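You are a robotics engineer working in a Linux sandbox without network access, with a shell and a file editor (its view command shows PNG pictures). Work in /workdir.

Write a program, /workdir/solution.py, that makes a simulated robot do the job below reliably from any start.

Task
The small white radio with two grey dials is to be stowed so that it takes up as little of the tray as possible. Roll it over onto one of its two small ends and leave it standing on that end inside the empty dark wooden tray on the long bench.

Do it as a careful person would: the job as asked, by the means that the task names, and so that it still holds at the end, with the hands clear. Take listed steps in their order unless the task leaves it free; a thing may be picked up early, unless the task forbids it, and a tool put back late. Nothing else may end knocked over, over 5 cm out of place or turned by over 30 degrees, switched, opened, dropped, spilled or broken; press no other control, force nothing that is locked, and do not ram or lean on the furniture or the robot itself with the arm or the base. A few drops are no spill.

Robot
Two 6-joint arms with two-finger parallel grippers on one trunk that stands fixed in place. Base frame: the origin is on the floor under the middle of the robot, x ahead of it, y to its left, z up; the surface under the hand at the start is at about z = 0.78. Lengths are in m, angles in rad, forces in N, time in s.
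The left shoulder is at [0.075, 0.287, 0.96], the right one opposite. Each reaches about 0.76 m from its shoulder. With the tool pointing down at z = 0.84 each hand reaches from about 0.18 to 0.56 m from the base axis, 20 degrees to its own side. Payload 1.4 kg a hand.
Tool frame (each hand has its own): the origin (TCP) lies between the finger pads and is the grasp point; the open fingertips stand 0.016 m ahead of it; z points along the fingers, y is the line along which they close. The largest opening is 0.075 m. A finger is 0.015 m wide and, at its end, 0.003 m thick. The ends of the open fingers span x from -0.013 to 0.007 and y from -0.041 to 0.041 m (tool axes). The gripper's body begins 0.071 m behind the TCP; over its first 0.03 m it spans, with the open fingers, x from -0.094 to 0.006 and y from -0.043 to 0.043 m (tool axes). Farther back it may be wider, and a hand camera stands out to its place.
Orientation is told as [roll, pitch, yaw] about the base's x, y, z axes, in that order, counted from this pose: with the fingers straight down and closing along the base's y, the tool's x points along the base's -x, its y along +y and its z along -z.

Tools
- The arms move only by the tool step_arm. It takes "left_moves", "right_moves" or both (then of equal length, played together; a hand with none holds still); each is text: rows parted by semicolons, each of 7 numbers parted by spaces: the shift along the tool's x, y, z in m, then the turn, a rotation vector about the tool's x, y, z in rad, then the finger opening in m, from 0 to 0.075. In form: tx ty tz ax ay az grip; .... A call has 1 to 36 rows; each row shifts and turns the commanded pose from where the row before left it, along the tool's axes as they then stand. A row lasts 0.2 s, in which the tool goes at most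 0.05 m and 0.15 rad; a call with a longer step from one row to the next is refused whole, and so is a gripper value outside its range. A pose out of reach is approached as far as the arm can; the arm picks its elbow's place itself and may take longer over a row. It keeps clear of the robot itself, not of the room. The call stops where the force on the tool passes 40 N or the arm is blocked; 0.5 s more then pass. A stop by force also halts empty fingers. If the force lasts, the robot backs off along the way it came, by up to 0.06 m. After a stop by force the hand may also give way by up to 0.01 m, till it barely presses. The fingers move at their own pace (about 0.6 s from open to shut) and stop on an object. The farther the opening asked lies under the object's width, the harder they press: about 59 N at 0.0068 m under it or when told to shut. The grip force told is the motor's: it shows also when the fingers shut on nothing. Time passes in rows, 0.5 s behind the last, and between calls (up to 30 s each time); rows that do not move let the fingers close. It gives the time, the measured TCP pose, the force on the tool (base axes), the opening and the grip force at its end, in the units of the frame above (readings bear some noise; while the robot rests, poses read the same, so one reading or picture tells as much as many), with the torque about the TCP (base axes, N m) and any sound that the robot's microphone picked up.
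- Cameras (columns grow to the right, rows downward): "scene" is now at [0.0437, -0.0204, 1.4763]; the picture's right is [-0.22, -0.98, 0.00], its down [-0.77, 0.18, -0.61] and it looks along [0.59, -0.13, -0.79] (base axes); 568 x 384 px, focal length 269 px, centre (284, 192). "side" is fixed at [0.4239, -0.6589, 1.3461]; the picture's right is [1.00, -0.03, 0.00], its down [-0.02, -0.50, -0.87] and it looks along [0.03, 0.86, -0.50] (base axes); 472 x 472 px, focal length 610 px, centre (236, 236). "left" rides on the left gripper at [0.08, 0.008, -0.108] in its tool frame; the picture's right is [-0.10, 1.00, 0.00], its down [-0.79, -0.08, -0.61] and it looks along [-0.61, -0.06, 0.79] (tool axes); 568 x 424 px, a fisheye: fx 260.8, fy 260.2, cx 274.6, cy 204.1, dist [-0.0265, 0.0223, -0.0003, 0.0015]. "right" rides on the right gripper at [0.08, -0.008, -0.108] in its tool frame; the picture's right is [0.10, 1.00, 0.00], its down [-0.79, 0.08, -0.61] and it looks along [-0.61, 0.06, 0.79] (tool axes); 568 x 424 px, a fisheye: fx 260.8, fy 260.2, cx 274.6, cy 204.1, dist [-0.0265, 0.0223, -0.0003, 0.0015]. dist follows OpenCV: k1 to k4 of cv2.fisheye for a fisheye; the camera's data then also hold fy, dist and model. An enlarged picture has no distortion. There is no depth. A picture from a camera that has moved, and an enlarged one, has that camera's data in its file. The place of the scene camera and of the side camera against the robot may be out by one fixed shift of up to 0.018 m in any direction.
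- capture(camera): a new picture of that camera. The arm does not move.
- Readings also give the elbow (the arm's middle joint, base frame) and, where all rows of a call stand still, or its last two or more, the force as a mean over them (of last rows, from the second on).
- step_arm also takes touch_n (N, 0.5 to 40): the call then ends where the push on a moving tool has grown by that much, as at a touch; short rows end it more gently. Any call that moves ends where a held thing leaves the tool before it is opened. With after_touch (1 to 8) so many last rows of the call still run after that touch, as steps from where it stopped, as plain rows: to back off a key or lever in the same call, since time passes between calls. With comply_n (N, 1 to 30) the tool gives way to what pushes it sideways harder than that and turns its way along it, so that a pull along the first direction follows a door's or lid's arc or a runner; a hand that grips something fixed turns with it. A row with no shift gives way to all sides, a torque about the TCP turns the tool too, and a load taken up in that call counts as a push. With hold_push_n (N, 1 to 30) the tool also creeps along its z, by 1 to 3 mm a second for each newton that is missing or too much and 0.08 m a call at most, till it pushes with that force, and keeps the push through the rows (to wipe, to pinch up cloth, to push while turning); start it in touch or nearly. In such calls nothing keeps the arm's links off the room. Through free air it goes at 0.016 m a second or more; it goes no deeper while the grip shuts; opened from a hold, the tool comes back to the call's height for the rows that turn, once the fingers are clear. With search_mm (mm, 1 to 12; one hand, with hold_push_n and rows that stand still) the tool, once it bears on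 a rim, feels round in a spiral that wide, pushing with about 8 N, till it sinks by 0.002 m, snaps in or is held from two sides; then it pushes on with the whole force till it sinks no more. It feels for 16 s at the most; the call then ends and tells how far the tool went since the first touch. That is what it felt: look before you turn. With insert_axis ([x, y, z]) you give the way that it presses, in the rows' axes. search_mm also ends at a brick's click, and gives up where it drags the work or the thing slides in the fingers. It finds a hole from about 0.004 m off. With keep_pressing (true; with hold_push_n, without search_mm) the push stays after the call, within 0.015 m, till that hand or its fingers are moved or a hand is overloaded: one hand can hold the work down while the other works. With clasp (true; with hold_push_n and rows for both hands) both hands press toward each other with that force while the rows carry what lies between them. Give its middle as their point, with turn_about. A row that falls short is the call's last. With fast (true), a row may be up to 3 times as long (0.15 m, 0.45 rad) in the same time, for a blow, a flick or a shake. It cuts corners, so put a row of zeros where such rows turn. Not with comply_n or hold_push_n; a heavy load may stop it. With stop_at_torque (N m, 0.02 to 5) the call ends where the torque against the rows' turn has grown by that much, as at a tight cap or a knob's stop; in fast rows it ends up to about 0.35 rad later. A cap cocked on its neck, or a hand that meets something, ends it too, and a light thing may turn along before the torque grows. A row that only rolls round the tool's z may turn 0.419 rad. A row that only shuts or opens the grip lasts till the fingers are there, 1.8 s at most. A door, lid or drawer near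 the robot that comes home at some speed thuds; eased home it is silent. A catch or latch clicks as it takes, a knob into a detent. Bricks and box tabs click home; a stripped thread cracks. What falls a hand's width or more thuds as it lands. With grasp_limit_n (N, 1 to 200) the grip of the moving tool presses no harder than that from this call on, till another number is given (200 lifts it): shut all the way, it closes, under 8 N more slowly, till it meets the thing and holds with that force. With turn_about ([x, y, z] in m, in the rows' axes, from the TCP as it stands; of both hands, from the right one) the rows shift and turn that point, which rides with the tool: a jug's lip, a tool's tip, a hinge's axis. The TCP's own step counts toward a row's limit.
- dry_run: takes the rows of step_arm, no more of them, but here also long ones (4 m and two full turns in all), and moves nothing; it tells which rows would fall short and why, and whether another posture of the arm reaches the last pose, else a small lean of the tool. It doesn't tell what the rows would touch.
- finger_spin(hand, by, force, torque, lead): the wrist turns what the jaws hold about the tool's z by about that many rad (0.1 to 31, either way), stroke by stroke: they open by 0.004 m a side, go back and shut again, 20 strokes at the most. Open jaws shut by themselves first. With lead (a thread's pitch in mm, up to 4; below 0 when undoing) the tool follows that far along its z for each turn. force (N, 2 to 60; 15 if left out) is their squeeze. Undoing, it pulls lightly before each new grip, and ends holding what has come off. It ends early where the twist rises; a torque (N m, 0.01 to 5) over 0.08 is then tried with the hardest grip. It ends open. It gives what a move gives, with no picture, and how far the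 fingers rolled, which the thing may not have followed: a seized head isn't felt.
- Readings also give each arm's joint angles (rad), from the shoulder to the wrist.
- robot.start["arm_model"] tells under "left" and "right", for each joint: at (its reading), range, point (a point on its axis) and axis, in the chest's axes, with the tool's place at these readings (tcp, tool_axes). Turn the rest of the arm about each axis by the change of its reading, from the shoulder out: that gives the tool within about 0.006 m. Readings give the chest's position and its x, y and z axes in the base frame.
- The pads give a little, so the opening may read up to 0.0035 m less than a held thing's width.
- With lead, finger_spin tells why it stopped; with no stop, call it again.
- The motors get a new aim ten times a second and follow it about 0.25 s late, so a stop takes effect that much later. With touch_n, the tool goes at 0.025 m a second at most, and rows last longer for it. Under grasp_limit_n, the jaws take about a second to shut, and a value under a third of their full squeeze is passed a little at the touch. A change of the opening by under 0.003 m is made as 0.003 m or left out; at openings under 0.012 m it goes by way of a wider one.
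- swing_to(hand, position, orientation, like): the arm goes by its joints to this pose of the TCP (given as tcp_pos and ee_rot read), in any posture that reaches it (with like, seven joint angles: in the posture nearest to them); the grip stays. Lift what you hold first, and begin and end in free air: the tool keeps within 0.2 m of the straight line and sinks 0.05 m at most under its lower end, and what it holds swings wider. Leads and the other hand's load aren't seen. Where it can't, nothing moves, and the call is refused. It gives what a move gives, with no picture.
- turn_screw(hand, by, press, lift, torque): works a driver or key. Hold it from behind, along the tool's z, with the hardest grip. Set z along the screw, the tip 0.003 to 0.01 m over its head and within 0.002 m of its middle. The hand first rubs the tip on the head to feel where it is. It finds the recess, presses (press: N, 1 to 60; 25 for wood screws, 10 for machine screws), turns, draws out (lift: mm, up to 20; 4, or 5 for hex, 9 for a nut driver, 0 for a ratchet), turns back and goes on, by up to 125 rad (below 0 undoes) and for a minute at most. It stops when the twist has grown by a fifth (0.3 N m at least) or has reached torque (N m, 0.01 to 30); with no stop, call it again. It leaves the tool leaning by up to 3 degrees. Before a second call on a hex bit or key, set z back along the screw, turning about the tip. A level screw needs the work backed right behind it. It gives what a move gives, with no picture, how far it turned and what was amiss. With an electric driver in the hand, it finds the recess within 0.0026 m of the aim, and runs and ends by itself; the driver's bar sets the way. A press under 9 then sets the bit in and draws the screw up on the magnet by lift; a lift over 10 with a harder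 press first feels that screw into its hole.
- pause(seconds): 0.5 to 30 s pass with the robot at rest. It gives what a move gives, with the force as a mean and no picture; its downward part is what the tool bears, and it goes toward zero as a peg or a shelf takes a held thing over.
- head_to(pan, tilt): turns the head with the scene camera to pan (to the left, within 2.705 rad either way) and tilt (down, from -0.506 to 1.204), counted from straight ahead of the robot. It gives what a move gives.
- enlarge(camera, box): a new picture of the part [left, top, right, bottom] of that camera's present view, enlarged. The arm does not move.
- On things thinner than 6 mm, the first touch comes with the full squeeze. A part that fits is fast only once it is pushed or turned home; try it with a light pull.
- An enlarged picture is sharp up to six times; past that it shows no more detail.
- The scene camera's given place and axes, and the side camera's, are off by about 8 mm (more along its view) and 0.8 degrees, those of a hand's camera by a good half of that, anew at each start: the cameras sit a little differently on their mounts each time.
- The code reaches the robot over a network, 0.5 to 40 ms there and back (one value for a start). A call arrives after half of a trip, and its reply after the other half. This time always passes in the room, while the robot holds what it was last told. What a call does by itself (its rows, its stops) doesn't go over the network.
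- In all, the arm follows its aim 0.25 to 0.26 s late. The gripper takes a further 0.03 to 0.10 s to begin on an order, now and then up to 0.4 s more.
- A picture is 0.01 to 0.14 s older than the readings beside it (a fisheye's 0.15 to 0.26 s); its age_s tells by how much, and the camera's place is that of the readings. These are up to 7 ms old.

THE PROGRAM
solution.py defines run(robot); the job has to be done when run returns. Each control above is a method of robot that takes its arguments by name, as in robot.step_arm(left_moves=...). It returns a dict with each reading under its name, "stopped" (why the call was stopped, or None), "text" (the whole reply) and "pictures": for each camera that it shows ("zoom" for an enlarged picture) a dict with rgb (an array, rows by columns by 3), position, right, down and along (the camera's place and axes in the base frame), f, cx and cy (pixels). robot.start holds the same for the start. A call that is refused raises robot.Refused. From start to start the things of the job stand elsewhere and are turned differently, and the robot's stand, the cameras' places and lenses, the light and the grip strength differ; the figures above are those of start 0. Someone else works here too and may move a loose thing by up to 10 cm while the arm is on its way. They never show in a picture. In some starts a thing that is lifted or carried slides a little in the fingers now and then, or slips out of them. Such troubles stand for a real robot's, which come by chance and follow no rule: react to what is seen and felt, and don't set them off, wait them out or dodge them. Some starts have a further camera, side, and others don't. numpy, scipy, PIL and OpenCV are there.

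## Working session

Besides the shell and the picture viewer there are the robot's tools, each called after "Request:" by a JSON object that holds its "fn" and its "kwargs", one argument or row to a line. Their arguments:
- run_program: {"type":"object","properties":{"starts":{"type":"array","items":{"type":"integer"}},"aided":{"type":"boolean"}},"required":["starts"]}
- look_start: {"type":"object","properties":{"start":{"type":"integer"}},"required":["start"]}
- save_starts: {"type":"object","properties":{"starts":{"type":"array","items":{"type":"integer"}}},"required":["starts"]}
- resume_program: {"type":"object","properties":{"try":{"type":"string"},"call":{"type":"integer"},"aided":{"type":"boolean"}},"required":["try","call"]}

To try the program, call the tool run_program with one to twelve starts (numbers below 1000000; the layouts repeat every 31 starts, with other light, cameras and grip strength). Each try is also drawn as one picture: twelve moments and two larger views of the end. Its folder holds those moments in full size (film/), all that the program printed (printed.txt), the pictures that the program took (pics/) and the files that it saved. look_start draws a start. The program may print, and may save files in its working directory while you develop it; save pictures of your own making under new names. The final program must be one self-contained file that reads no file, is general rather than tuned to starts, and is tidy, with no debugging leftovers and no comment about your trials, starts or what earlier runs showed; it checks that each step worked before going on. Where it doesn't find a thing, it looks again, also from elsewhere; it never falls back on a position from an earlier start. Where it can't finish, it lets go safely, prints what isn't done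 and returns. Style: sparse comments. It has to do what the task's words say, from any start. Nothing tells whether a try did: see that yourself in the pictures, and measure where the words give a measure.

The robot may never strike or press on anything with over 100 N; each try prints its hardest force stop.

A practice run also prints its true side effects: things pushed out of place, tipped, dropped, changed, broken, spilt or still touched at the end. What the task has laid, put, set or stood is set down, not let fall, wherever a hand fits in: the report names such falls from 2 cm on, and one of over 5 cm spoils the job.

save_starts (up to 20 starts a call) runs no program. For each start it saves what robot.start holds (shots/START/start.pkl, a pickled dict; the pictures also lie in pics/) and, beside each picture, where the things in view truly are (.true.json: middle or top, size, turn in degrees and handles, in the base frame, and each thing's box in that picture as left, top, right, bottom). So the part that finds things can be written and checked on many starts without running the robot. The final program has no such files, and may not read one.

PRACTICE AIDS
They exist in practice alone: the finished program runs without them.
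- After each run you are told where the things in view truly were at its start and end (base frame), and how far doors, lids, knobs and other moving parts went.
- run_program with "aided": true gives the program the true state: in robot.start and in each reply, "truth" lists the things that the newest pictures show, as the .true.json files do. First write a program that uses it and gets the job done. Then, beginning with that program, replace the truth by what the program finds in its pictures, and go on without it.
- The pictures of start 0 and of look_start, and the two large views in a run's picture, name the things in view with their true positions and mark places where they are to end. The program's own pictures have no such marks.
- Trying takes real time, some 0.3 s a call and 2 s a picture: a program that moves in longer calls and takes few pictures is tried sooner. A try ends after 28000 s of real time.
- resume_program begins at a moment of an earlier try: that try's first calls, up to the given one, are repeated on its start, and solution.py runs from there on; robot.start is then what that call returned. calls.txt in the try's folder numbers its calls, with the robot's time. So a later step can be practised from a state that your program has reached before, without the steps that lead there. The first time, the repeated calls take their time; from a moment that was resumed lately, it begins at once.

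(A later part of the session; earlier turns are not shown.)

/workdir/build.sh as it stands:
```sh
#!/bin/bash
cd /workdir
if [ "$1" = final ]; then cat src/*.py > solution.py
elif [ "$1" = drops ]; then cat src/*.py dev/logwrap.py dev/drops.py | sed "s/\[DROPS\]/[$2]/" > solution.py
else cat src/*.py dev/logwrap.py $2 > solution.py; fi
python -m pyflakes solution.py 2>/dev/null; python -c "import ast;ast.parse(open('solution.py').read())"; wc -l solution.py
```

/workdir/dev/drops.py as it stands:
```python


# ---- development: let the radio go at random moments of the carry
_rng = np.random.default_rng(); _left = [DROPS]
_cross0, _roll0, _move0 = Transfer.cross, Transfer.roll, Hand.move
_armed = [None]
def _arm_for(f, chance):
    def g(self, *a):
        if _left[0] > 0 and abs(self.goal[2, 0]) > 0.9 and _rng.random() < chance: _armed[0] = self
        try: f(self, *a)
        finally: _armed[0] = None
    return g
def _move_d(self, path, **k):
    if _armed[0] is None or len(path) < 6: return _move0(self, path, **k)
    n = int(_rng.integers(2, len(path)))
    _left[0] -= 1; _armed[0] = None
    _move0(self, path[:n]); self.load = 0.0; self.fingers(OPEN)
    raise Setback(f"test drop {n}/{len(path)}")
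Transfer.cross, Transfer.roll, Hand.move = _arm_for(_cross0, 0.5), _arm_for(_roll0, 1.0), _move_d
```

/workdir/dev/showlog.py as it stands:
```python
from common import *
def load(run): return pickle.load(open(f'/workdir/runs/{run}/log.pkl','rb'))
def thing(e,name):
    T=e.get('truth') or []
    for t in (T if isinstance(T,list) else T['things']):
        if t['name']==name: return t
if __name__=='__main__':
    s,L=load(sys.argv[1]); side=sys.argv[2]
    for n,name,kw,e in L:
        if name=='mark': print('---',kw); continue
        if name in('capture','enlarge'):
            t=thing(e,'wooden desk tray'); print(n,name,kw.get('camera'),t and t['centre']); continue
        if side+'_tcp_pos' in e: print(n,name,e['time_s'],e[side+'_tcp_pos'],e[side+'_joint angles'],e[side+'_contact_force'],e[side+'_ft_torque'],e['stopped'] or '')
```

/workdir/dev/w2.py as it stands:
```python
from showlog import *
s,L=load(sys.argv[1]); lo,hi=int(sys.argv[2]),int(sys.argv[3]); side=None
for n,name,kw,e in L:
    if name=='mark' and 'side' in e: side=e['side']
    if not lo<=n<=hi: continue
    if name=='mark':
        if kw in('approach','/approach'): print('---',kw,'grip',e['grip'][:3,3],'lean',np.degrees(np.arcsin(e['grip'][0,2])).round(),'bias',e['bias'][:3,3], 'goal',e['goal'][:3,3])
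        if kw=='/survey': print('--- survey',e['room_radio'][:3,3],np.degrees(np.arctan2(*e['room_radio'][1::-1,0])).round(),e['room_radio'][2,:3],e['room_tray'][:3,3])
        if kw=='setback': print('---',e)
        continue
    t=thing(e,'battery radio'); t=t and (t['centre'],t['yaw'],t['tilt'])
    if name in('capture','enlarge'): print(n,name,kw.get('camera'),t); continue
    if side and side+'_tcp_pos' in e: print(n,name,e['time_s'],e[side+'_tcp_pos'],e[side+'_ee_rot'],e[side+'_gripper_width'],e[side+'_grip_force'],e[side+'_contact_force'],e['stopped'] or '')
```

Request:
{"fn": "run_program", "kwargs": {
  "starts": [108,109,110,111,112,113,114,115,116,117,118,119],
  "aided": false
}}

```text
start 108: the program ran to its end; ended at 78 s after 40 calls; force stops 0; side effects: none; picture: runs/046_start108/film.png
truly, at the start (base frame, m): battery radio middle [0.552, -0.102, 0.815], turned -174.0 degrees; wooden desk tray middle [0.371, 0.176, 0.807], turned 167.0 degrees; postal scale tare key middle [0.502, -0.495, 0.81], slid to -0.0 (shut 0.0, open 0.002); battery radio tuning dial middle [0.519, -0.103, 0.858], turned to -0.0 degrees (shut 0.0, open 270.0); postal scale middle [0.58, -0.44, 0.799], turned -90.0 degrees; visitor badge middle [0.51, -0.28, 0.78], turned -87.0 degrees; battery radio volume dial middle [0.584, -0.095, 0.858], turned to -0.0 degrees (shut 0.0, open 240.0)
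truly, at the end (base frame, m): battery radio middle [0.38, 0.124, 0.859], turned -145.0 degrees; wooden desk tray middle [0.371, 0.176, 0.807], turned 167.0 degrees; postal scale tare key middle [0.502, -0.495, 0.81], slid to -0.0 (shut 0.0, open 0.002); battery radio tuning dial middle [0.337, 0.129, 0.892], turned to 0.0 degrees (shut 0.0, open 270.0); taxi receipt middle [0.52, 0.38, 0.781], its own corners [[0.48, 0.412, 0.78], [0.475, 0.355, 0.78], [0.56, 0.348, 0.78], [0.565, 0.405, 0.78]], 100% lying open; battery radio volume dial middle [0.337, 0.129, 0.826], turned to 0.0 degrees (shut 0.0, open 240.0); visitor badge middle [0.51, -0.28, 0.78], turned -87.0 degrees; postal scale middle [0.58, -0.44, 0.799], turned -90.0 degrees; top bench drawer near the plant middle [0.438, 0.33, 0.64], slid to 0.0 (shut 0.0, open 0.39)
truly, parts that move: postal scale tare key slides from 0 (shut) to 2 (open) mm: -0 at the start, -0 to -0 on the way, -0 at the end; battery radio tuning dial turns from 0 (shut) to 270 (open) degrees: -0 at the start, -0 to -0 on the way, 0 at the end; battery radio volume dial turns from 0 (shut) to 240 (open) degrees: -0 at the start, -0 to -0 on the way, 0 at the end; top bench drawer near the plant slides from 0 (shut) to 390 (open) mm: 0 at the start, 0 to 0 on the way, 0 at the end; label printer print key slides from 0 (shut) to 2 (open) mm: -0 at the start, -0 to -0 on the way, -0 at the end; two-hole punch lever turns from 0 (shut) to 50 (open) degrees: -0 at the start, -0 to -0 on the way, -0 at the end; middle bench drawer near the plant slides from 0 (shut) to 390 (open) mm: 0 at the start, 0 to 0 on the way, 0 at the end
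Done: the radio stands on its end inside the tray.

start 109: the program ran to its end; ended at 203 s after 112 calls; force stops 0; side effects: none; picture: runs/046_start109/film.png
truly, at the start (base frame, m): battery radio middle [0.511, -0.185, 0.815], turned 118.0 degrees; wooden desk tray middle [0.392, 0.102, 0.807], turned 157.0 degrees; battery radio tuning dial middle [0.498, -0.154, 0.858], turned to -0.0 degrees (shut 0.0, open 270.0); battery radio volume dial middle [0.529, -0.213, 0.858], turned to -0.0 degrees (shut 0.0, open 240.0); visitor badge middle [0.51, -0.33, 0.78], turned -87.0 degrees; postal scale tare key middle [0.502, -0.545, 0.81], slid to -0.0 (shut 0.0, open 0.002); postal scale middle [0.58, -0.49, 0.799], turned -90.0 degrees; taxi receipt middle [0.52, 0.33, 0.781], its own corners [[0.48, 0.362, 0.78], [0.475, 0.305, 0.78], [0.56, 0.298, 0.78], [0.565, 0.355, 0.78]], 100% lying open
truly, at the end (base frame, m): battery radio middle [0.425, 0.114, 0.859], turned -129.0 degrees; wooden desk tray middle [0.392, 0.102, 0.807], turned 157.0 degrees; postal scale tare key middle [0.502, -0.545, 0.81], slid to -0.0 (shut 0.0, open 0.002); visitor badge middle [0.51, -0.33, 0.78], turned -87.0 degrees; taxi receipt middle [0.52, 0.33, 0.781], its own corners [[0.48, 0.362, 0.78], [0.475, 0.305, 0.78], [0.56, 0.298, 0.78], [0.565, 0.355, 0.78]], 100% lying open; battery radio tuning dial middle [0.388, 0.09, 0.892], turned to -0.0 degrees (shut 0.0, open 270.0); postal scale middle [0.58, -0.49, 0.799], turned -90.0 degrees; battery radio volume dial middle [0.388, 0.09, 0.826], turned to -0.0 degrees (shut 0.0, open 240.0); plant leaf middle [0.2, 0.831, 0.917], turned to -0.1 degrees (shut -40.0, open 40.0); top bench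 drawer near the plant middle [0.438, 0.28, 0.64], slid to 0.0 (shut 0.0, open 0.39)
truly, parts that move: battery radio tuning dial turns from 0 (shut) to 270 (open) degrees: -0 at the start, -0 to -0 on the way, -0 at the end; battery radio volume dial turns from 0 (shut) to 240 (open) degrees: -0 at the start, -0 to -0 on the way, -0 at the end; postal scale tare key slides from 0 (shut) to 2 (open) mm: -0 at the start, -0 to -0 on the way, -0 at the end; top bench drawer near the plant slides from 0 (shut) to 390 (open) mm: 0 at the start, 0 to 0 on the way, 0 at the end; middle bench drawer near the plant slides from 0 (shut) to 390 (open) mm: 0 at the start, 0 to 0 on the way, 0 at the end; heavy stapler lever turns from 0 (shut) to 50 (open) degrees: -0 at the start, -0 to -0 on the way, -0 at the end; plant leaf turns from -40 (shut) to 40 (open) degrees: -0.1 at the start, -0.1 to -0.1 on the way, -0.1 at the end
Setback: the right arm stopped: stopped in row 7 (right hand): the held thing left the tool; the commanded pose is now the measured one.
Setback: the right arm stopped: stopped in row 9 (right hand): the held thing left the tool; the commanded pose is now the measured one.
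Setback: the right arm stopped: stopped in row 11 (right hand): the held thing left the tool; the commanded pose is now the measured one.
Done: the radio stands on its end inside the tray.

start 110: the program ran to its end; ended at 121 s after 63 calls; force stops 0; side effects: none; picture: runs/046_start110/film.png
truly, at the start (base frame, m): battery radio middle [0.468, -0.14, 0.815], turned -1.0 degrees; wooden desk tray middle [0.383, 0.143, 0.807], turned -152.0 degrees; taxi receipt middle [0.52, 0.38, 0.781], its own corners [[0.48, 0.412, 0.78], [0.475, 0.355, 0.78], [0.56, 0.348, 0.78], [0.565, 0.405, 0.78]], 100% lying open; postal scale tare key middle [0.502, -0.495, 0.81], slid to -0.0 (shut 0.0, open 0.002); postal scale middle [0.58, -0.44, 0.799], turned -90.0 degrees; top bench drawer near the plant middle [0.438, 0.33, 0.64], slid to 0.0 (shut 0.0, open 0.39); visitor badge middle [0.51, -0.28, 0.78], turned -87.0 degrees; battery radio volume dial middle [0.435, -0.142, 0.858], turned to -0.0 degrees (shut 0.0, open 240.0)
truly, at the end (base frame, m): battery radio middle [0.4, 0.153, 0.859], turned 25.0 degrees; wooden desk tray middle [0.383, 0.143, 0.807], turned -152.0 degrees; postal scale tare key middle [0.502, -0.495, 0.81], slid to -0.0 (shut 0.0, open 0.002); battery radio volume dial middle [0.362, 0.133, 0.892], turned to 0.0 degrees (shut 0.0, open 240.0); taxi receipt middle [0.52, 0.38, 0.781], its own corners [[0.48, 0.412, 0.78], [0.475, 0.355, 0.78], [0.56, 0.348, 0.78], [0.565, 0.405, 0.78]], 100% lying open; battery radio tuning dial middle [0.362, 0.133, 0.826], turned to 0.0 degrees (shut 0.0, open 270.0); visitor badge middle [0.51, -0.28, 0.78], turned -87.0 degrees; postal scale middle [0.58, -0.44,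 0.799], turned -90.0 degrees; top bench drawer near the plant middle [0.438, 0.33, 0.64], slid to 0.0 (shut 0.0, open 0.39)
truly, parts that move: postal scale tare key slides from 0 (shut) to 2 (open) mm: -0 at the start, -0 to -0 on the way, -0 at the end; top bench drawer near the plant slides from 0 (shut) to 390 (open) mm: 0 at the start, 0 to 0 on the way, 0 at the end; battery radio volume dial turns from 0 (shut) to 240 (open) degrees: -0 at the start, -0 to -0 on the way, 0 at the end; battery radio tuning dial turns from 0 (shut) to 270 (open) degrees: -0 at the start, -0 to -0 on the way, 0 at the end; middle bench drawer near the plant slides from 0 (shut) to 390 (open) mm: 0 at the start, 0 to 0 on the way, 0 at the end
Setback: the left arm stopped: stopped in row 6 (left hand): the held thing left the tool; the commanded pose is now the measured one.
Done: the radio stands on its end inside the tray.

start 111: the program ran to its end; ended at 143 s after 72 calls; force stops 0; side effects: none; picture: runs/046_start111/film.png
truly, at the start (base frame, m): battery radio middle [0.484, -0.126, 0.815], turned 90.0 degrees; wooden desk tray middle [0.37, 0.179, 0.807], turned -108.0 degrees; battery radio volume dial middle [0.487, -0.159, 0.858], turned to 0.0 degrees (shut 0.0, open 240.0); battery radio tuning dial middle [0.487, -0.093, 0.858], turned to 0.0 degrees (shut 0.0, open 270.0); visitor badge middle [0.51, -0.28, 0.78], turned -87.0 degrees; postal scale tare key middle [0.502, -0.495, 0.81], slid to -0.0 (shut 0.0, open 0.002)
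truly, at the end (base frame, m): battery radio middle [0.377, 0.124, 0.859], turned 150.0 degrees; wooden desk tray middle [0.37, 0.179, 0.807], turned -108.0 degrees; battery radio tuning dial middle [0.365, 0.166, 0.892], turned to 0.0 degrees (shut 0.0, open 270.0); postal scale tare key middle [0.502, -0.495, 0.81], slid to -0.0 (shut 0.0, open 0.002); battery radio volume dial middle [0.365, 0.166, 0.826], turned to 0.0 degrees (shut 0.0, open 240.0); taxi receipt middle [0.52, 0.38, 0.781], its own corners [[0.48, 0.412, 0.78], [0.475, 0.356, 0.78], [0.56, 0.348, 0.78], [0.565, 0.405, 0.78]], 100% lying open; visitor badge middle [0.51, -0.28, 0.78], turned -87.0 degrees; postal scale middle [0.58, -0.44, 0.799], turned -90.0 degrees; top bench drawer near the plant middle [0.438, 0.33, 0.64], slid to 0.0 (shut 0.0, open 0.39)
truly, parts that move: battery radio volume dial turns from 0 (shut) to 240 (open) degrees: 0 at the start, 0 to 0 on the way, 0 at the end; battery radio tuning dial turns from 0 (shut) to 270 (open) degrees: 0 at the start, 0 to 0 on the way, 0 at the end; postal scale tare key slides from 0 (shut) to 2 (open) mm: -0 at the start, -0 to -0 on the way, -0 at the end; top bench drawer near the plant slides from 0 (shut) to 390 (open) mm: 0 at the start, 0 to 0 on the way, 0 at the end; label printer print key slides from 0 (shut) to 2 (open) mm: -0 at the start, -0 to -0 on the way, -0 at the end; sharpener crank turns from 0 (shut) to 360 (open) degrees: 0 at the start, 0 to 0 on the way, 0 at the end; label printer lid turns from 0 (shut) to 95 (open) degrees: -0 at the start, -0 to -0 on the way, -0 at the end; middle bench drawer near the plant slides from 0 (shut) to 390 (open) mm: 0 at the start, 0 to 0 on the way, 0 at the end
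Setback: the radio is no longer where it was.
Setback: the left arm stopped: stopped in row 9 (left hand): the held thing left the tool; the commanded pose is now the measured one.
Done: the radio stands on its end inside the tray.

start 112: the program ran to its end; ended at 75 s after 39 calls; force stops 0; side effects: none; picture: runs/046_start112/film.png
truly, at the start (base frame, m): battery radio middle [0.542, -0.13, 0.815], turned 148.0 degrees; wooden desk tray middle [0.385, 0.125, 0.807], turned -18.0 degrees; battery radio tuning dial middle [0.516, -0.11, 0.858], turned to -0.0 degrees (shut 0.0, open 270.0); battery radio volume dial middle [0.572, -0.145, 0.858], turned to -0.0 degrees (shut 0.0, open 240.0); visitor badge middle [0.51, -0.28, 0.78], turned -87.0 degrees; postal scale tare key middle [0.502, -0.495, 0.81], slid to -0.0 (shut 0.0, open 0.002)
truly, at the end (base frame, m): battery radio middle [0.348, 0.166, 0.859], turned -95.0 degrees; wooden desk tray middle [0.385, 0.125, 0.807], turned -18.0 degrees; postal scale tare key middle [0.502, -0.495, 0.81], slid to -0.0 (shut 0.0, open 0.002); battery radio tuning dial middle [0.371, 0.129, 0.892], turned to 0.0 degrees (shut 0.0, open 270.0); taxi receipt middle [0.52, 0.38, 0.781], its own corners [[0.48, 0.412, 0.78], [0.475, 0.356, 0.78], [0.56, 0.348, 0.78], [0.565, 0.405, 0.78]], 100% lying open; battery radio volume dial middle [0.371, 0.129, 0.826], turned to 0.0 degrees (shut 0.0, open 240.0); visitor badge middle [0.51, -0.28, 0.78], turned -87.0 degrees; postal scale middle [0.58, -0.44, 0.799], turned -90.0 degrees; top bench drawer near the plant middle [0.438, 0.33, 0.64], slid to 0.0 (shut 0.0, open 0.39)
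truly, parts that move: battery radio tuning dial turns from 0 (shut) to 270 (open) degrees: -0 at the start, -0 to -0 on the way, 0 at the end; battery radio volume dial turns from 0 (shut) to 240 (open) degrees: -0 at the start, -0 to -0 on the way, 0 at the end; postal scale tare key slides from 0 (shut) to 2 (open) mm: -0 at the start, -0 to -0 on the way, -0 at the end; top bench drawer near the plant slides from 0 (shut) to 390 (open) mm: 0 at the start, 0 to 0 on the way, 0 at the end; label printer print key slides from 0 (shut) to 2 (open) mm: -0 at the start, -0 to -0 on the way, -0 at the end; label printer lid turns from 0 (shut) to 95 (open) degrees: -0 at the start, -0 to -0 on the way, -0 at the end; middle bench drawer near the plant slides from 0 (shut) to 390 (open) mm: 0 at the start, 0 to 0 on the way, 0 at the end
Done: the radio stands on its end inside the tray.

start 113: the program ran to its end; ended at 73 s after 38 calls; force stops 0; side effects: none; picture: runs/046_start113/film.png
truly, at the start (base frame, m): battery radio middle [0.62, -0.182, 0.815], turned 149.0 degrees; wooden desk tray middle [0.459, 0.079, 0.807], turned -160.0 degrees; battery radio tuning dial middle [0.593, -0.162, 0.858], turned to 0.0 degrees (shut 0.0, open 270.0); taxi receipt middle [0.57, 0.33, 0.781], its own corners [[0.53, 0.362, 0.78], [0.525, 0.306, 0.78], [0.61, 0.298, 0.78], [0.615, 0.355, 0.78]], 100% lying open; battery radio volume dial middle [0.65, -0.196, 0.858], turned to 0.0 degrees (shut 0.0, open 240.0); visitor badge middle [0.56, -0.33, 0.78], turned -87.0 degrees; top bench drawer near the plant middle [0.488, 0.28, 0.64], slid to 0.0 (shut 0.0, open 0.39)
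truly, at the end (base frame, m): battery radio middle [0.427, 0.094, 0.859], turned -94.0 degrees; wooden desk tray middle [0.459, 0.079, 0.807], turned -160.0 degrees; postal scale tare key middle [0.552, -0.545, 0.81], slid to -0.0 (shut 0.0, open 0.002); visitor badge middle [0.56, -0.33, 0.78], turned -87.0 degrees; taxi receipt middle [0.57, 0.33, 0.781], its own corners [[0.53, 0.362, 0.78], [0.525, 0.306, 0.78], [0.61, 0.298, 0.78], [0.615, 0.355, 0.78]], 100% lying open; battery radio tuning dial middle [0.444, 0.054, 0.892], turned to 0.0 degrees (shut 0.0, open 270.0); plant leaf middle [0.25, 0.831, 0.917], turned to -0.1 degrees (shut -40.0, open 40.0); postal scale middle [0.63, -0.49, 0.799], turned -90.0 degrees; battery radio volume dial middle [0.444, 0.054, 0.826], turned to 0.0 degrees (shut 0.0, open 240.0)
truly, parts that move: battery radio tuning dial turns from 0 (shut) to 270 (open) degrees: 0 at the start, 0 to 0 on the way, 0 at the end; battery radio volume dial turns from 0 (shut) to 240 (open) degrees: 0 at the start, 0 to 0 on the way, 0 at the end; top bench drawer near the plant slides from 0 (shut) to 390 (open) mm: 0 at the start, 0 to 0 on the way, 0 at the end; plant leaf turns from -40 (shut) to 40 (open) degrees: -0.1 at the start, -0.1 to -0.1 on the way, -0.1 at the end; postal scale tare key slides from 0 (shut) to 2 (open) mm: -0 at the start, -0 to -0 on the way, -0 at the end; label printer print key slides from 0 (shut) to 2 (open) mm: -0 at the start, -0 to -0 on the way, -0 at the end; label printer lid turns from 0 (shut) to 95 (open) degrees: -0 at the start, -0 to -0 on the way, -0 at the end; two-hole punch lever turns from 0 (shut) to 50 (open) degrees: -0 at the start, -0 to -0 on the way, -0 at the end
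Done: the radio stands on its end inside the tray.

start 114: the program ran to its end; ended at 73 s after 39 calls; force stops 0; side effects: none; picture: runs/046_start114/film.png
truly, at the start (base frame, m): battery radio middle [0.558, -0.148, 0.815], turned 17.0 degrees; wooden desk tray middle [0.381, 0.074, 0.807], turned -94.0 degrees; battery radio volume dial middle [0.527, -0.16, 0.858], turned to 0.0 degrees (shut 0.0, open 240.0); taxi receipt middle [0.52, 0.33, 0.781], its own corners [[0.48, 0.362, 0.78], [0.475, 0.306, 0.78], [0.56, 0.298, 0.78], [0.565, 0.355, 0.78]], 100% lying open; battery radio tuning dial middle [0.59, -0.141, 0.858], turned to 0.0 degrees (shut 0.0, open 270.0); visitor badge middle [0.51, -0.33, 0.78], turned -87.0 degrees; top bench drawer near the plant middle [0.438, 0.28, 0.64], slid to 0.0 (shut 0.0, open 0.39)
truly, at the end (base frame, m): battery radio middle [0.369, 0.127, 0.859], turned 156.0 degrees; wooden desk tray middle [0.381, 0.074, 0.807], turned -94.0 degrees; postal scale tare key middle [0.502, -0.545, 0.81], slid to -0.0 (shut 0.0, open 0.002); visitor badge middle [0.51, -0.33, 0.78], turned -87.0 degrees; taxi receipt middle [0.52, 0.33, 0.781], its own corners [[0.48, 0.362, 0.78], [0.475, 0.306, 0.78], [0.56, 0.298, 0.78], [0.565, 0.355, 0.78]], 100% lying open; battery radio volume dial middle [0.388, 0.088, 0.892], turned to 0.0 degrees (shut 0.0, open 240.0); postal scale middle [0.58, -0.49, 0.799], turned -90.0 degrees; battery radio tuning dial middle [0.388, 0.088, 0.826], turned to 0.0 degrees (shut 0.0, open 270.0); top bench drawer near the plant middle [0.438, 0.28, 0.64], slid to 0.0 (shut 0.0, open 0.39)
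truly, parts that move: battery radio volume dial turns from 0 (shut) to 240 (open) degrees: 0 at the start, 0 to 0 on the way, 0 at the end; battery radio tuning dial turns from 0 (shut) to 270 (open) degrees: 0 at the start, 0 to 0 on the way, 0 at the end; top bench drawer near the plant slides from 0 (shut) to 390 (open) mm: 0 at the start, 0 to 0 on the way, 0 at the end; postal scale tare key slides from 0 (shut) to 2 (open) mm: -0 at the start, -0 to -0 on the way, -0 at the end; label printer print key slides from 0 (shut) to 2 (open) mm: -0 at the start, -0 to -0 on the way, -0 at the end; two-hole punch lever turns from 0 (shut) to 50 (open) degrees: -0 at the start, -0 to -0 on the way, -0 at the end; label printer lid turns from 0 (shut) to 95 (open) degrees: -0 at the start, -0 to -0 on the way, -0 at the end; plant leaf turns from -40 (shut) to 40 (open) degrees: -0.1 at the start, -0.1 to -0.1 on the way, -0.1 at the end
Done: the radio stands on its end inside the tray.

start 115: the program ran to its end; ended at 78 s after 40 calls; force stops 0; side effects: none; picture: runs/046_start115/film.png
truly, at the start (base frame, m): battery radio middle [0.506, -0.188, 0.815], turned 176.0 degrees; wooden desk tray middle [0.352, 0.194, 0.807], turned -90.0 degrees; postal scale tare key middle [0.452, -0.495, 0.81], slid to -0.0 (shut 0.0, open 0.002); taxi receipt middle [0.47, 0.38, 0.781], its own corners [[0.43, 0.412, 0.78], [0.425, 0.356, 0.78], [0.51, 0.348, 0.78], [0.515, 0.405, 0.78]], 100% lying open; postal scale middle [0.53, -0.44, 0.799], turned -90.0 degrees; visitor badge middle [0.46, -0.28, 0.78], turned -87.0 degrees; battery radio tuning dial middle [0.473, -0.183, 0.858], turned to 0.0 degrees (shut 0.0, open 270.0); battery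 radio volume dial middle [0.539, -0.187, 0.858], turned to 0.0 degrees (shut 0.0, open 240.0)
truly, at the end (base frame, m): battery radio middle [0.351, 0.195, 0.859], turned -136.0 degrees; wooden desk tray middle [0.352, 0.194, 0.807], turned -90.0 degrees; postal scale tare key middle [0.452, -0.495, 0.81], slid to -0.0 (shut 0.0, open 0.002); battery radio tuning dial middle [0.319, 0.165, 0.892], turned to 0.0 degrees (shut 0.0, open 270.0); taxi receipt middle [0.47, 0.38, 0.781], its own corners [[0.43, 0.412, 0.78], [0.425, 0.356, 0.78], [0.51, 0.348, 0.78], [0.515, 0.405, 0.78]], 100% lying open; battery radio volume dial middle [0.319, 0.165, 0.826], turned to 0.0 degrees (shut 0.0, open 240.0); visitor badge middle [0.46, -0.28, 0.78], turned -87.0 degrees; postal scale middle [0.53, -0.44, 0.799], turned -90.0 degrees
truly, parts that move: postal scale tare key slides from 0 (shut) to 2 (open) mm: -0 at the start, -0 to -0 on the way, -0 at the end; battery radio tuning dial turns from 0 (shut) to 270 (open) degrees: 0 at the start, 0 to 0 on the way, 0 at the end; battery radio volume dial turns from 0 (shut) to 240 (open) degrees: 0 at the start, 0 to 0 on the way, 0 at the end; label printer print key slides from 0 (shut) to 2 (open) mm: -0 at the start, -0 to -0 on the way, -0 at the end; label printer lid turns from 0 (shut) to 95 (open) degrees: -0 at the start, -0 to -0 on the way, -0 at the end
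Done: the radio stands on its end inside the tray.

start 116: the program ran to its end; ended at 70 s after 39 calls; force stops 0; side effects: none; picture: runs/046_start116/film.png
truly, at the start (base frame, m): battery radio middle [0.587, -0.161, 0.815], turned -33.0 degrees; wooden desk tray middle [0.334, 0.038, 0.807], turned 173.0 degrees; battery radio volume dial middle [0.558, -0.145, 0.858], turned to -0.0 degrees (shut 0.0, open 240.0); taxi receipt middle [0.52, 0.33, 0.781], its own corners [[0.48, 0.362, 0.78], [0.475, 0.306, 0.78], [0.56, 0.298, 0.78], [0.565, 0.355, 0.78]], 100% lying open; visitor badge middle [0.51, -0.33, 0.78], turned -87.0 degrees; battery radio tuning dial middle [0.613, -0.181, 0.858], turned to -0.0 degrees (shut 0.0, open 270.0); top bench drawer near the plant middle [0.438, 0.28, 0.64], slid to 0.0 (shut 0.0, open 0.39); postal scale tare key middle [0.502, -0.545, 0.81], slid to -0.0 (shut 0.0, open 0.002); postal scale middle [0.58, -0.49, 0.799], turned -90.0 degrees
truly, at the end (base frame, m): battery radio middle [0.311, 0.06, 0.859], turned 82.0 degrees; wooden desk tray middle [0.334, 0.038, 0.807], turned 173.0 degrees; postal scale tare key middle [0.502, -0.545, 0.81], slid to -0.0 (shut 0.0, open 0.002); visitor badge middle [0.51, -0.33, 0.78], turned -87.0 degrees; taxi receipt middle [0.52, 0.33, 0.781], its own corners [[0.48, 0.362, 0.78], [0.475, 0.306, 0.78], [0.56, 0.298, 0.78], [0.565, 0.355, 0.78]], 100% lying open; postal scale middle [0.58, -0.49, 0.799], turned -90.0 degrees; plant leaf middle [0.2, 0.831, 0.917], turned to -0.1 degrees (shut -40.0, open 40.0); battery radio volume dial middle [0.33, 0.021, 0.892], turned to 0.0 degrees (shut 0.0, open 240.0); top bench drawer near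 the plant middle [0.438, 0.28, 0.64], slid to 0.0 (shut 0.0, open 0.39); battery radio tuning dial middle [0.33, 0.021, 0.826], turned to 0.0 degrees (shut 0.0, open 270.0)
truly, parts that move: battery radio volume dial turns from 0 (shut) to 240 (open) degrees: -0 at the start, -0 to -0 on the way, 0 at the end; battery radio tuning dial turns from 0 (shut) to 270 (open) degrees: -0 at the start, -0 to -0 on the way, 0 at the end; top bench drawer near the plant slides from 0 (shut) to 390 (open) mm: 0 at the start, 0 to 0 on the way, 0 at the end; postal scale tare key slides from 0 (shut) to 2 (open) mm: -0 at the start, -0 to -0 on the way, -0 at the end; plant leaf turns from -40 (shut) to 40 (open) degrees: -0.1 at the start, -0.1 to -0.1 on the way, -0.1 at the end; two-hole punch lever turns from 0 (shut) to 50 (open) degrees: -0 at the start, -0 to -0 on the way, -0 at the end; label printer print key slides from 0 (shut) to 2 (open) mm: -0 at the start, -0 to -0 on the way, -0 at the end; label printer lid turns from 0 (shut) to 95 (open) degrees: -0 at the start, -0 to -0 on the way, -0 at the end
Done: the radio stands on its end inside the tray.

start 117: the program ran to its end; ended at 77 s after 41 calls; force stops 0; side effects: none; picture: runs/046_start117/film.png
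truly, at the start (base frame, m): battery radio middle [0.541, -0.04, 0.815], turned -174.0 degrees; wooden desk tray middle [0.45, 0.15, 0.807], turned 90.0 degrees; postal scale tare key middle [0.502, -0.495, 0.81], slid to -0.0 (shut 0.0, open 0.002); battery radio tuning dial middle [0.508, -0.04, 0.858], turned to 0.0 degrees (shut 0.0, open 270.0); battery radio volume dial middle [0.574, -0.034, 0.858], turned to 0.0 degrees (shut 0.0, open 240.0); postal scale middle [0.58, -0.44, 0.799], turned -90.0 degrees; visitor badge middle [0.51, -0.28, 0.78], turned -87.0 degrees
truly, at the end (base frame, m): battery radio middle [0.455, 0.13, 0.859], turned 94.0 degrees; wooden desk tray middle [0.45, 0.15, 0.807], turned 90.0 degrees; postal scale tare key middle [0.502, -0.495, 0.81], slid to -0.0 (shut 0.0, open 0.002); battery radio tuning dial middle [0.451, 0.173, 0.892], turned to 0.0 degrees (shut 0.0, open 270.0); taxi receipt middle [0.52, 0.38, 0.781], its own corners [[0.48, 0.412, 0.78], [0.475, 0.355, 0.78], [0.56, 0.348, 0.78], [0.565, 0.405, 0.78]], 100% lying open; battery radio volume dial middle [0.451, 0.173, 0.826], turned to 0.0 degrees (shut 0.0, open 240.0); visitor badge middle [0.51, -0.28, 0.78], turned -87.0 degrees; postal scale middle [0.58, -0.44, 0.799], turned -90.0 degrees; top bench drawer near the plant middle [0.438, 0.33, 0.64], slid to 0.0 (shut 0.0, open 0.39)
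truly, parts that move: postal scale tare key slides from 0 (shut) to 2 (open) mm: -0 at the start, -0 to -0 on the way, -0 at the end; battery radio tuning dial turns from 0 (shut) to 270 (open) degrees: 0 at the start, 0 to 0 on the way, 0 at the end; battery radio volume dial turns from 0 (shut) to 240 (open) degrees: 0 at the start, 0 to 0 on the way, 0 at the end; top bench drawer near the plant slides from 0 (shut) to 390 (open) mm: 0 at the start, 0 to 0 on the way, 0 at the end; two-hole punch lever turns from 0 (shut) to 50 (open) degrees: -0 at the start, -0 to -0 on the way, -0 at the end; heavy stapler lever turns from 0 (shut) to 50 (open) degrees: -0 at the start, -0 to -0 on the way, -0 at the end; middle bench drawer near the plant slides from 0 (shut) to 390 (open) mm: 0 at the start, 0 to 0 on the way, 0 at the end
Done: the radio stands on its end inside the tray.

start 118: the program ran to its end; ended at 71 s after 40 calls; force stops 0; side effects: none; picture: runs/046_start118/film.png
truly, at the start (base frame, m): battery radio middle [0.506, -0.145, 0.815], turned 32.0 degrees; wooden desk tray middle [0.372, 0.106, 0.807], turned -162.0 degrees; battery radio volume dial middle [0.48, -0.165, 0.858], turned to 0.0 degrees (shut 0.0, open 240.0); battery radio tuning dial middle [0.536, -0.13, 0.858], turned to 0.0 degrees (shut 0.0, open 270.0); taxi receipt middle [0.52, 0.38, 0.781], its own corners [[0.48, 0.412, 0.78], [0.475, 0.356, 0.78], [0.56, 0.348, 0.78], [0.565, 0.405, 0.78]], 100% lying open; visitor badge middle [0.51, -0.28, 0.78], turned -87.0 degrees; top bench drawer near the plant middle [0.438, 0.33, 0.64], slid to 0.0 (shut 0.0, open 0.39); postal scale tare key middle [0.502, -0.495, 0.81], slid to -0.0 (shut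 0.0, open 0.002)
truly, at the end (base frame, m): battery radio middle [0.358, 0.145, 0.859], turned 121.0 degrees; wooden desk tray middle [0.372, 0.106, 0.807], turned -162.0 degrees; postal scale tare key middle [0.502, -0.495, 0.81], slid to -0.0 (shut 0.0, open 0.002); taxi receipt middle [0.52, 0.38, 0.781], its own corners [[0.48, 0.412, 0.78], [0.475, 0.356, 0.78], [0.56, 0.348, 0.78], [0.565, 0.405, 0.78]], 100% lying open; battery radio volume dial middle [0.378, 0.106, 0.892], turned to 0.0 degrees (shut 0.0, open 240.0); visitor badge middle [0.51, -0.28, 0.78], turned -87.0 degrees; postal scale middle [0.58, -0.44, 0.799], turned -90.0 degrees; battery radio tuning dial middle [0.378, 0.106, 0.826], turned to 0.0 degrees (shut 0.0, open 270.0); top bench drawer near the plant middle [0.438, 0.33, 0.64], slid to 0.0 (shut 0.0, open 0.39)
truly, parts that move: battery radio volume dial turns from 0 (shut) to 240 (open) degrees: 0 at the start, 0 to 0 on the way, 0 at the end; battery radio tuning dial turns from 0 (shut) to 270 (open) degrees: 0 at the start, 0 to 0 on the way, 0 at the end; top bench drawer near the plant slides from 0 (shut) to 390 (open) mm: 0 at the start, 0 to 0 on the way, 0 at the end; postal scale tare key slides from 0 (shut) to 2 (open) mm: -0 at the start, -0 to -0 on the way, -0 at the end; label printer print key slides from 0 (shut) to 2 (open) mm: -0 at the start, -0 to -0 on the way, -0 at the end; middle bench drawer near the plant slides from 0 (shut) to 390 (open) mm: 0 at the start, 0 to 0 on the way, 0 at the end
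Done: the radio stands on its end inside the tray.

start 119: the program ran to its end; ended at 75 s after 41 calls; force stops 0; side effects: none; picture: runs/046_start119/film.png
truly, at the start (base frame, m): battery radio middle [0.54, -0.169, 0.815], turned -156.0 degrees; wooden desk tray middle [0.414, 0.156, 0.807], turned 134.0 degrees; taxi receipt middle [0.57, 0.38, 0.781], its own corners [[0.53, 0.412, 0.78], [0.525, 0.356, 0.78], [0.61, 0.348, 0.78], [0.615, 0.405, 0.78]], 100% lying open; postal scale tare key middle [0.552, -0.495, 0.81], slid to -0.0 (shut 0.0, open 0.002); battery radio tuning dial middle [0.509, -0.179, 0.858], turned to -0.0 degrees (shut 0.0, open 270.0); top bench drawer near the plant middle [0.488, 0.33, 0.64], slid to 0.0 (shut 0.0, open 0.39); visitor badge middle [0.56, -0.28, 0.78], turned -87.0 degrees; postal scale middle [0.63, -0.44, 0.799], turned -90.0 degrees
truly, at the end (base frame, m): battery radio middle [0.378, 0.13, 0.859], turned -165.0 degrees; wooden desk tray middle [0.414, 0.156, 0.807], turned 134.0 degrees; battery radio tuning dial middle [0.335, 0.135, 0.892], turned to 0.0 degrees (shut 0.0, open 270.0); postal scale tare key middle [0.552, -0.495, 0.81], slid to -0.0 (shut 0.0, open 0.002); battery radio volume dial middle [0.335, 0.135, 0.826], turned to 0.0 degrees (shut 0.0, open 240.0); taxi receipt middle [0.57, 0.38, 0.781], its own corners [[0.53, 0.412, 0.78], [0.525, 0.356, 0.78], [0.61, 0.348, 0.78], [0.615, 0.405, 0.78]], 100% lying open; visitor badge middle [0.56, -0.28, 0.78], turned -87.0 degrees; postal scale middle [0.63, -0.44, 0.799], turned -90.0 degrees; top bench drawer near the plant middle [0.488, 0.33, 0.64], slid to 0.0 (shut 0.0, open 0.39)
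truly, parts that move: postal scale tare key slides from 0 (shut) to 2 (open) mm: -0 at the start, -0 to -0 on the way, -0 at the end; battery radio tuning dial turns from 0 (shut) to 270 (open) degrees: -0 at the start, -0 to -0 on the way, 0 at the end; top bench drawer near the plant slides from 0 (shut) to 390 (open) mm: 0 at the start, 0 to 0 on the way, 0 at the end; battery radio volume dial turns from 0 (shut) to 240 (open) degrees: -0 at the start, -0 to -0 on the way, 0 at the end; label printer print key slides from 0 (shut) to 2 (open) mm: -0 at the start, -0 to -0 on the way, -0 at the end
Done: the radio stands on its end inside the tray.
```

View /workdir/runs/046_start109/film.png

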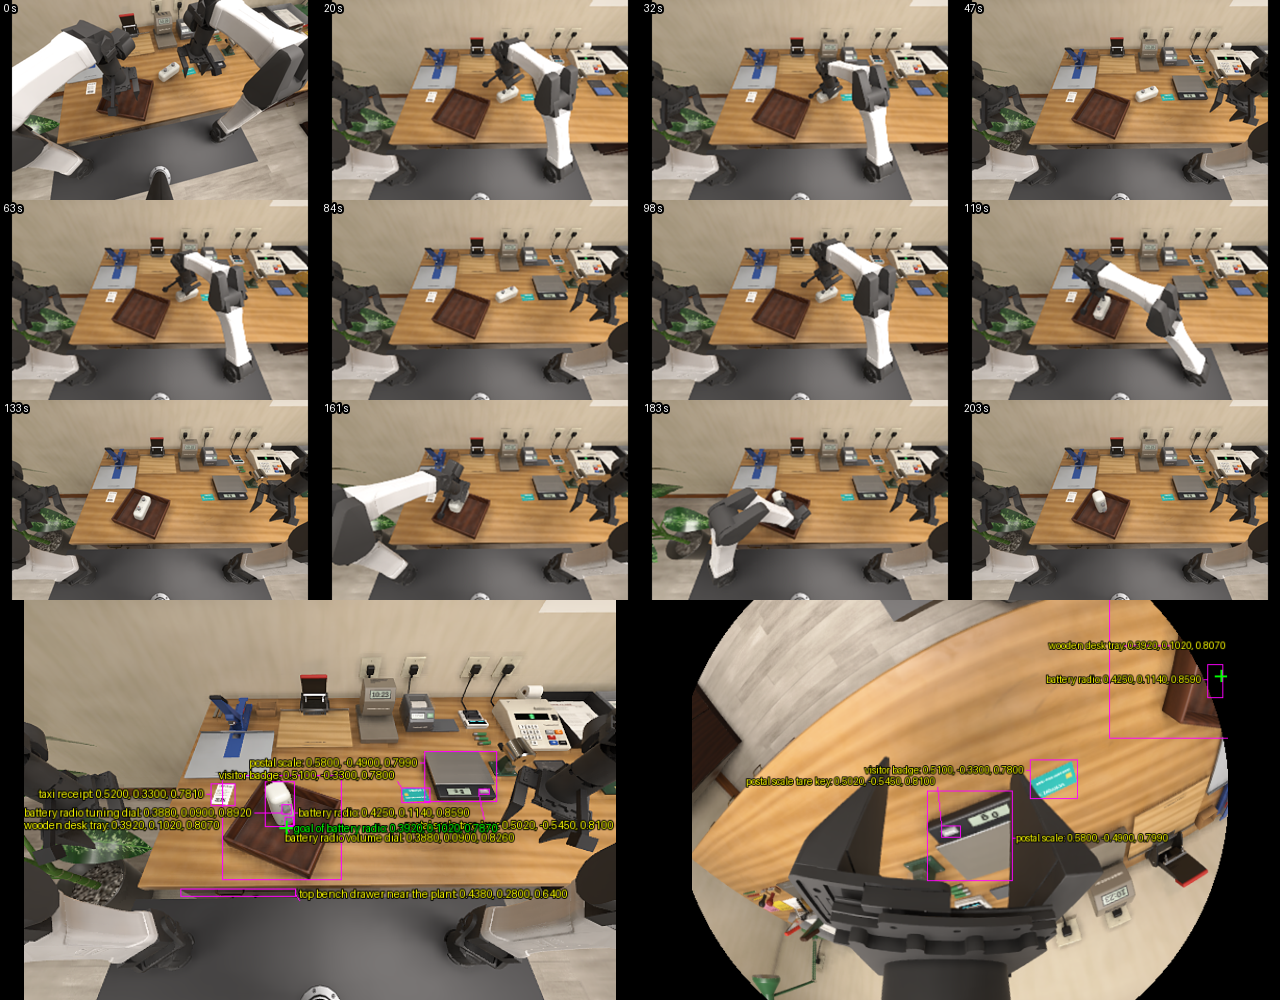

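```bash
cd /workdir && ls runs/046_start109 && cut -c1-150 runs/046_start109/calls.txt | sed -n 1,60p
```

```text
calls.txt
film
film.png
pics
printed.txt
solution.py
1 5.2 s step_arm
2 8.4 s step_arm
3 9.6 s head_to
4 9.6 s capture
5 11.1 s enlarge
6 20.5 s step_arm
7 22.5 s pause
8 22.5 s capture
9 24.3 s step_arm
10 24.3 s capture
11 25.8 s step_arm
12 25.8 s capture
13 28.5 s step_arm
14 28.5 s capture
15 30.5 s step_arm
16 31.6 s step_arm
17 33.7 s step_arm
18 35.2 s step_arm
19 38.0 s step_arm
20 39.1 s step_arm
21 45.3 s step_arm
22 46.0 s swing_to
23 47.1 s head_to
24 47.1 s capture
25 48.6 s enlarge
26 58.1 s step_arm
27 60.1 s pause
28 60.1 s capture
29 61.9 s step_arm
30 61.9 s capture
31 63.4 s step_arm
32 63.4 s capture
33 66.1 s step_arm
34 66.1 s capture
35 68.0 s step_arm
36 69.8 s step_arm
37 72.5 s step_arm
38 74.0 s step_arm
39 76.8 s step_arm
40 78.0 s step_arm
41 84.4 s step_arm
42 85.1 s swing_to
43 86.1 s head_to
44 86.1 s capture
45 87.6 s enlarge
46 97.6 s step_arm
47 99.6 s pause
48 99.7 s capture
49 101.3 s step_arm
50 102.1 s step_arm
51 102.1 s capture
52 103.7 s step_arm
53 104.4 s step_arm
54 104.4 s capture
55 107.1 s step_arm
56 107.1 s capture
57 109.0 s step_arm
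58 110.7 s step_arm
59 113.1 s step_arm
60 114.1 s step_arm
```

```bash
cd /workdir && ./build.sh dev
```

```text
1405 solution.py
```

Request:
{"fn": "run_program", "kwargs": {
  "starts": [109],
  "aided": true
}}

```text
start 109: the program ran to its end; ended at 76 s after 40 calls; force stops 0; side effects: none; picture: runs/047_start109/film.png
truly, at the start (base frame, m): battery radio middle [0.511, -0.185, 0.815], turned 118.0 degrees; wooden desk tray middle [0.392, 0.102, 0.807], turned 157.0 degrees; battery radio tuning dial middle [0.498, -0.154, 0.858], turned to -0.0 degrees (shut 0.0, open 270.0); battery radio volume dial middle [0.529, -0.213, 0.858], turned to -0.0 degrees (shut 0.0, open 240.0); visitor badge middle [0.51, -0.33, 0.78], turned -87.0 degrees; postal scale tare key middle [0.502, -0.545, 0.81], slid to -0.0 (shut 0.0, open 0.002); postal scale middle [0.58, -0.49, 0.799], turned -90.0 degrees; taxi receipt middle [0.52, 0.33, 0.781], its own corners [[0.48, 0.362, 0.78], [0.475, 0.305, 0.78], [0.56, 0.298, 0.78], [0.565, 0.355, 0.78]], 100% lying open
truly, at the end (base frame, m): battery radio middle [0.358, 0.142, 0.859], turned -85.0 degrees; wooden desk tray middle [0.392, 0.102, 0.807], turned 157.0 degrees; postal scale tare key middle [0.502, -0.545, 0.81], slid to -0.0 (shut 0.0, open 0.002); visitor badge middle [0.51, -0.33, 0.78], turned -87.0 degrees; taxi receipt middle [0.52, 0.33, 0.781], its own corners [[0.48, 0.362, 0.78], [0.475, 0.305, 0.78], [0.56, 0.298, 0.78], [0.565, 0.355, 0.78]], 100% lying open; battery radio tuning dial middle [0.381, 0.105, 0.892], turned to 0.0 degrees (shut 0.0, open 270.0); postal scale middle [0.58, -0.49, 0.799], turned -90.0 degrees; battery radio volume dial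 middle [0.381, 0.105, 0.826], turned to 0.0 degrees (shut 0.0, open 240.0); top bench drawer near the plant middle [0.438, 0.28, 0.64], slid to 0.0 (shut 0.0, open 0.39)
truly, parts that move: battery radio tuning dial turns from 0 (shut) to 270 (open) degrees: -0 at the start, -0 to -0 on the way, 0 at the end; battery radio volume dial turns from 0 (shut) to 240 (open) degrees: -0 at the start, -0 to -0 on the way, 0 at the end; postal scale tare key slides from 0 (shut) to 2 (open) mm: -0 at the start, -0 to -0 on the way, -0 at the end; top bench drawer near the plant slides from 0 (shut) to 390 (open) mm: 0 at the start, 0 to 0 on the way, 0 at the end; label printer print key slides from 0 (shut) to 2 (open) mm: -0 at the start, -0 to -0 on the way, -0 at the end; plant leaf turns from -40 (shut) to 40 (open) degrees: -0.1 at the start, -0.1 to -0.1 on the way, -0.1 at the end; middle bench drawer near the plant slides from 0 (shut) to 390 (open) mm: 0 at the start, 0 to 0 on the way, 0 at the end
Done: the radio stands on its end inside the tray.
```

```bash
cd /workdir && python dev/w2.py runs/047_start109 13 36 2>&1 | cut -c1-190; cp solution_046.py solution.py
```

```text
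Traceback (most recent call last):
  File "/workdir/dev/w2.py", line 2, in <module>
    s,L=load(sys.argv[1]); lo,hi=int(sys.argv[2]),int(sys.argv[3]); side=None
        ~~~~^^^^^^^^^^^^^
  File "/workdir/dev/showlog.py", line 2, in load
    def load(run): return pickle.load(open(f'/workdir/runs/{run}/log.pkl','rb'))
                                      ~~~~^^^^^^^^^^^^^^^^^^^^^^^^^^^^^^^^^^^^^
FileNotFoundError: [Errno 2] No such file or directory: '/workdir/runs/runs/047_start109/log.pkl'
```

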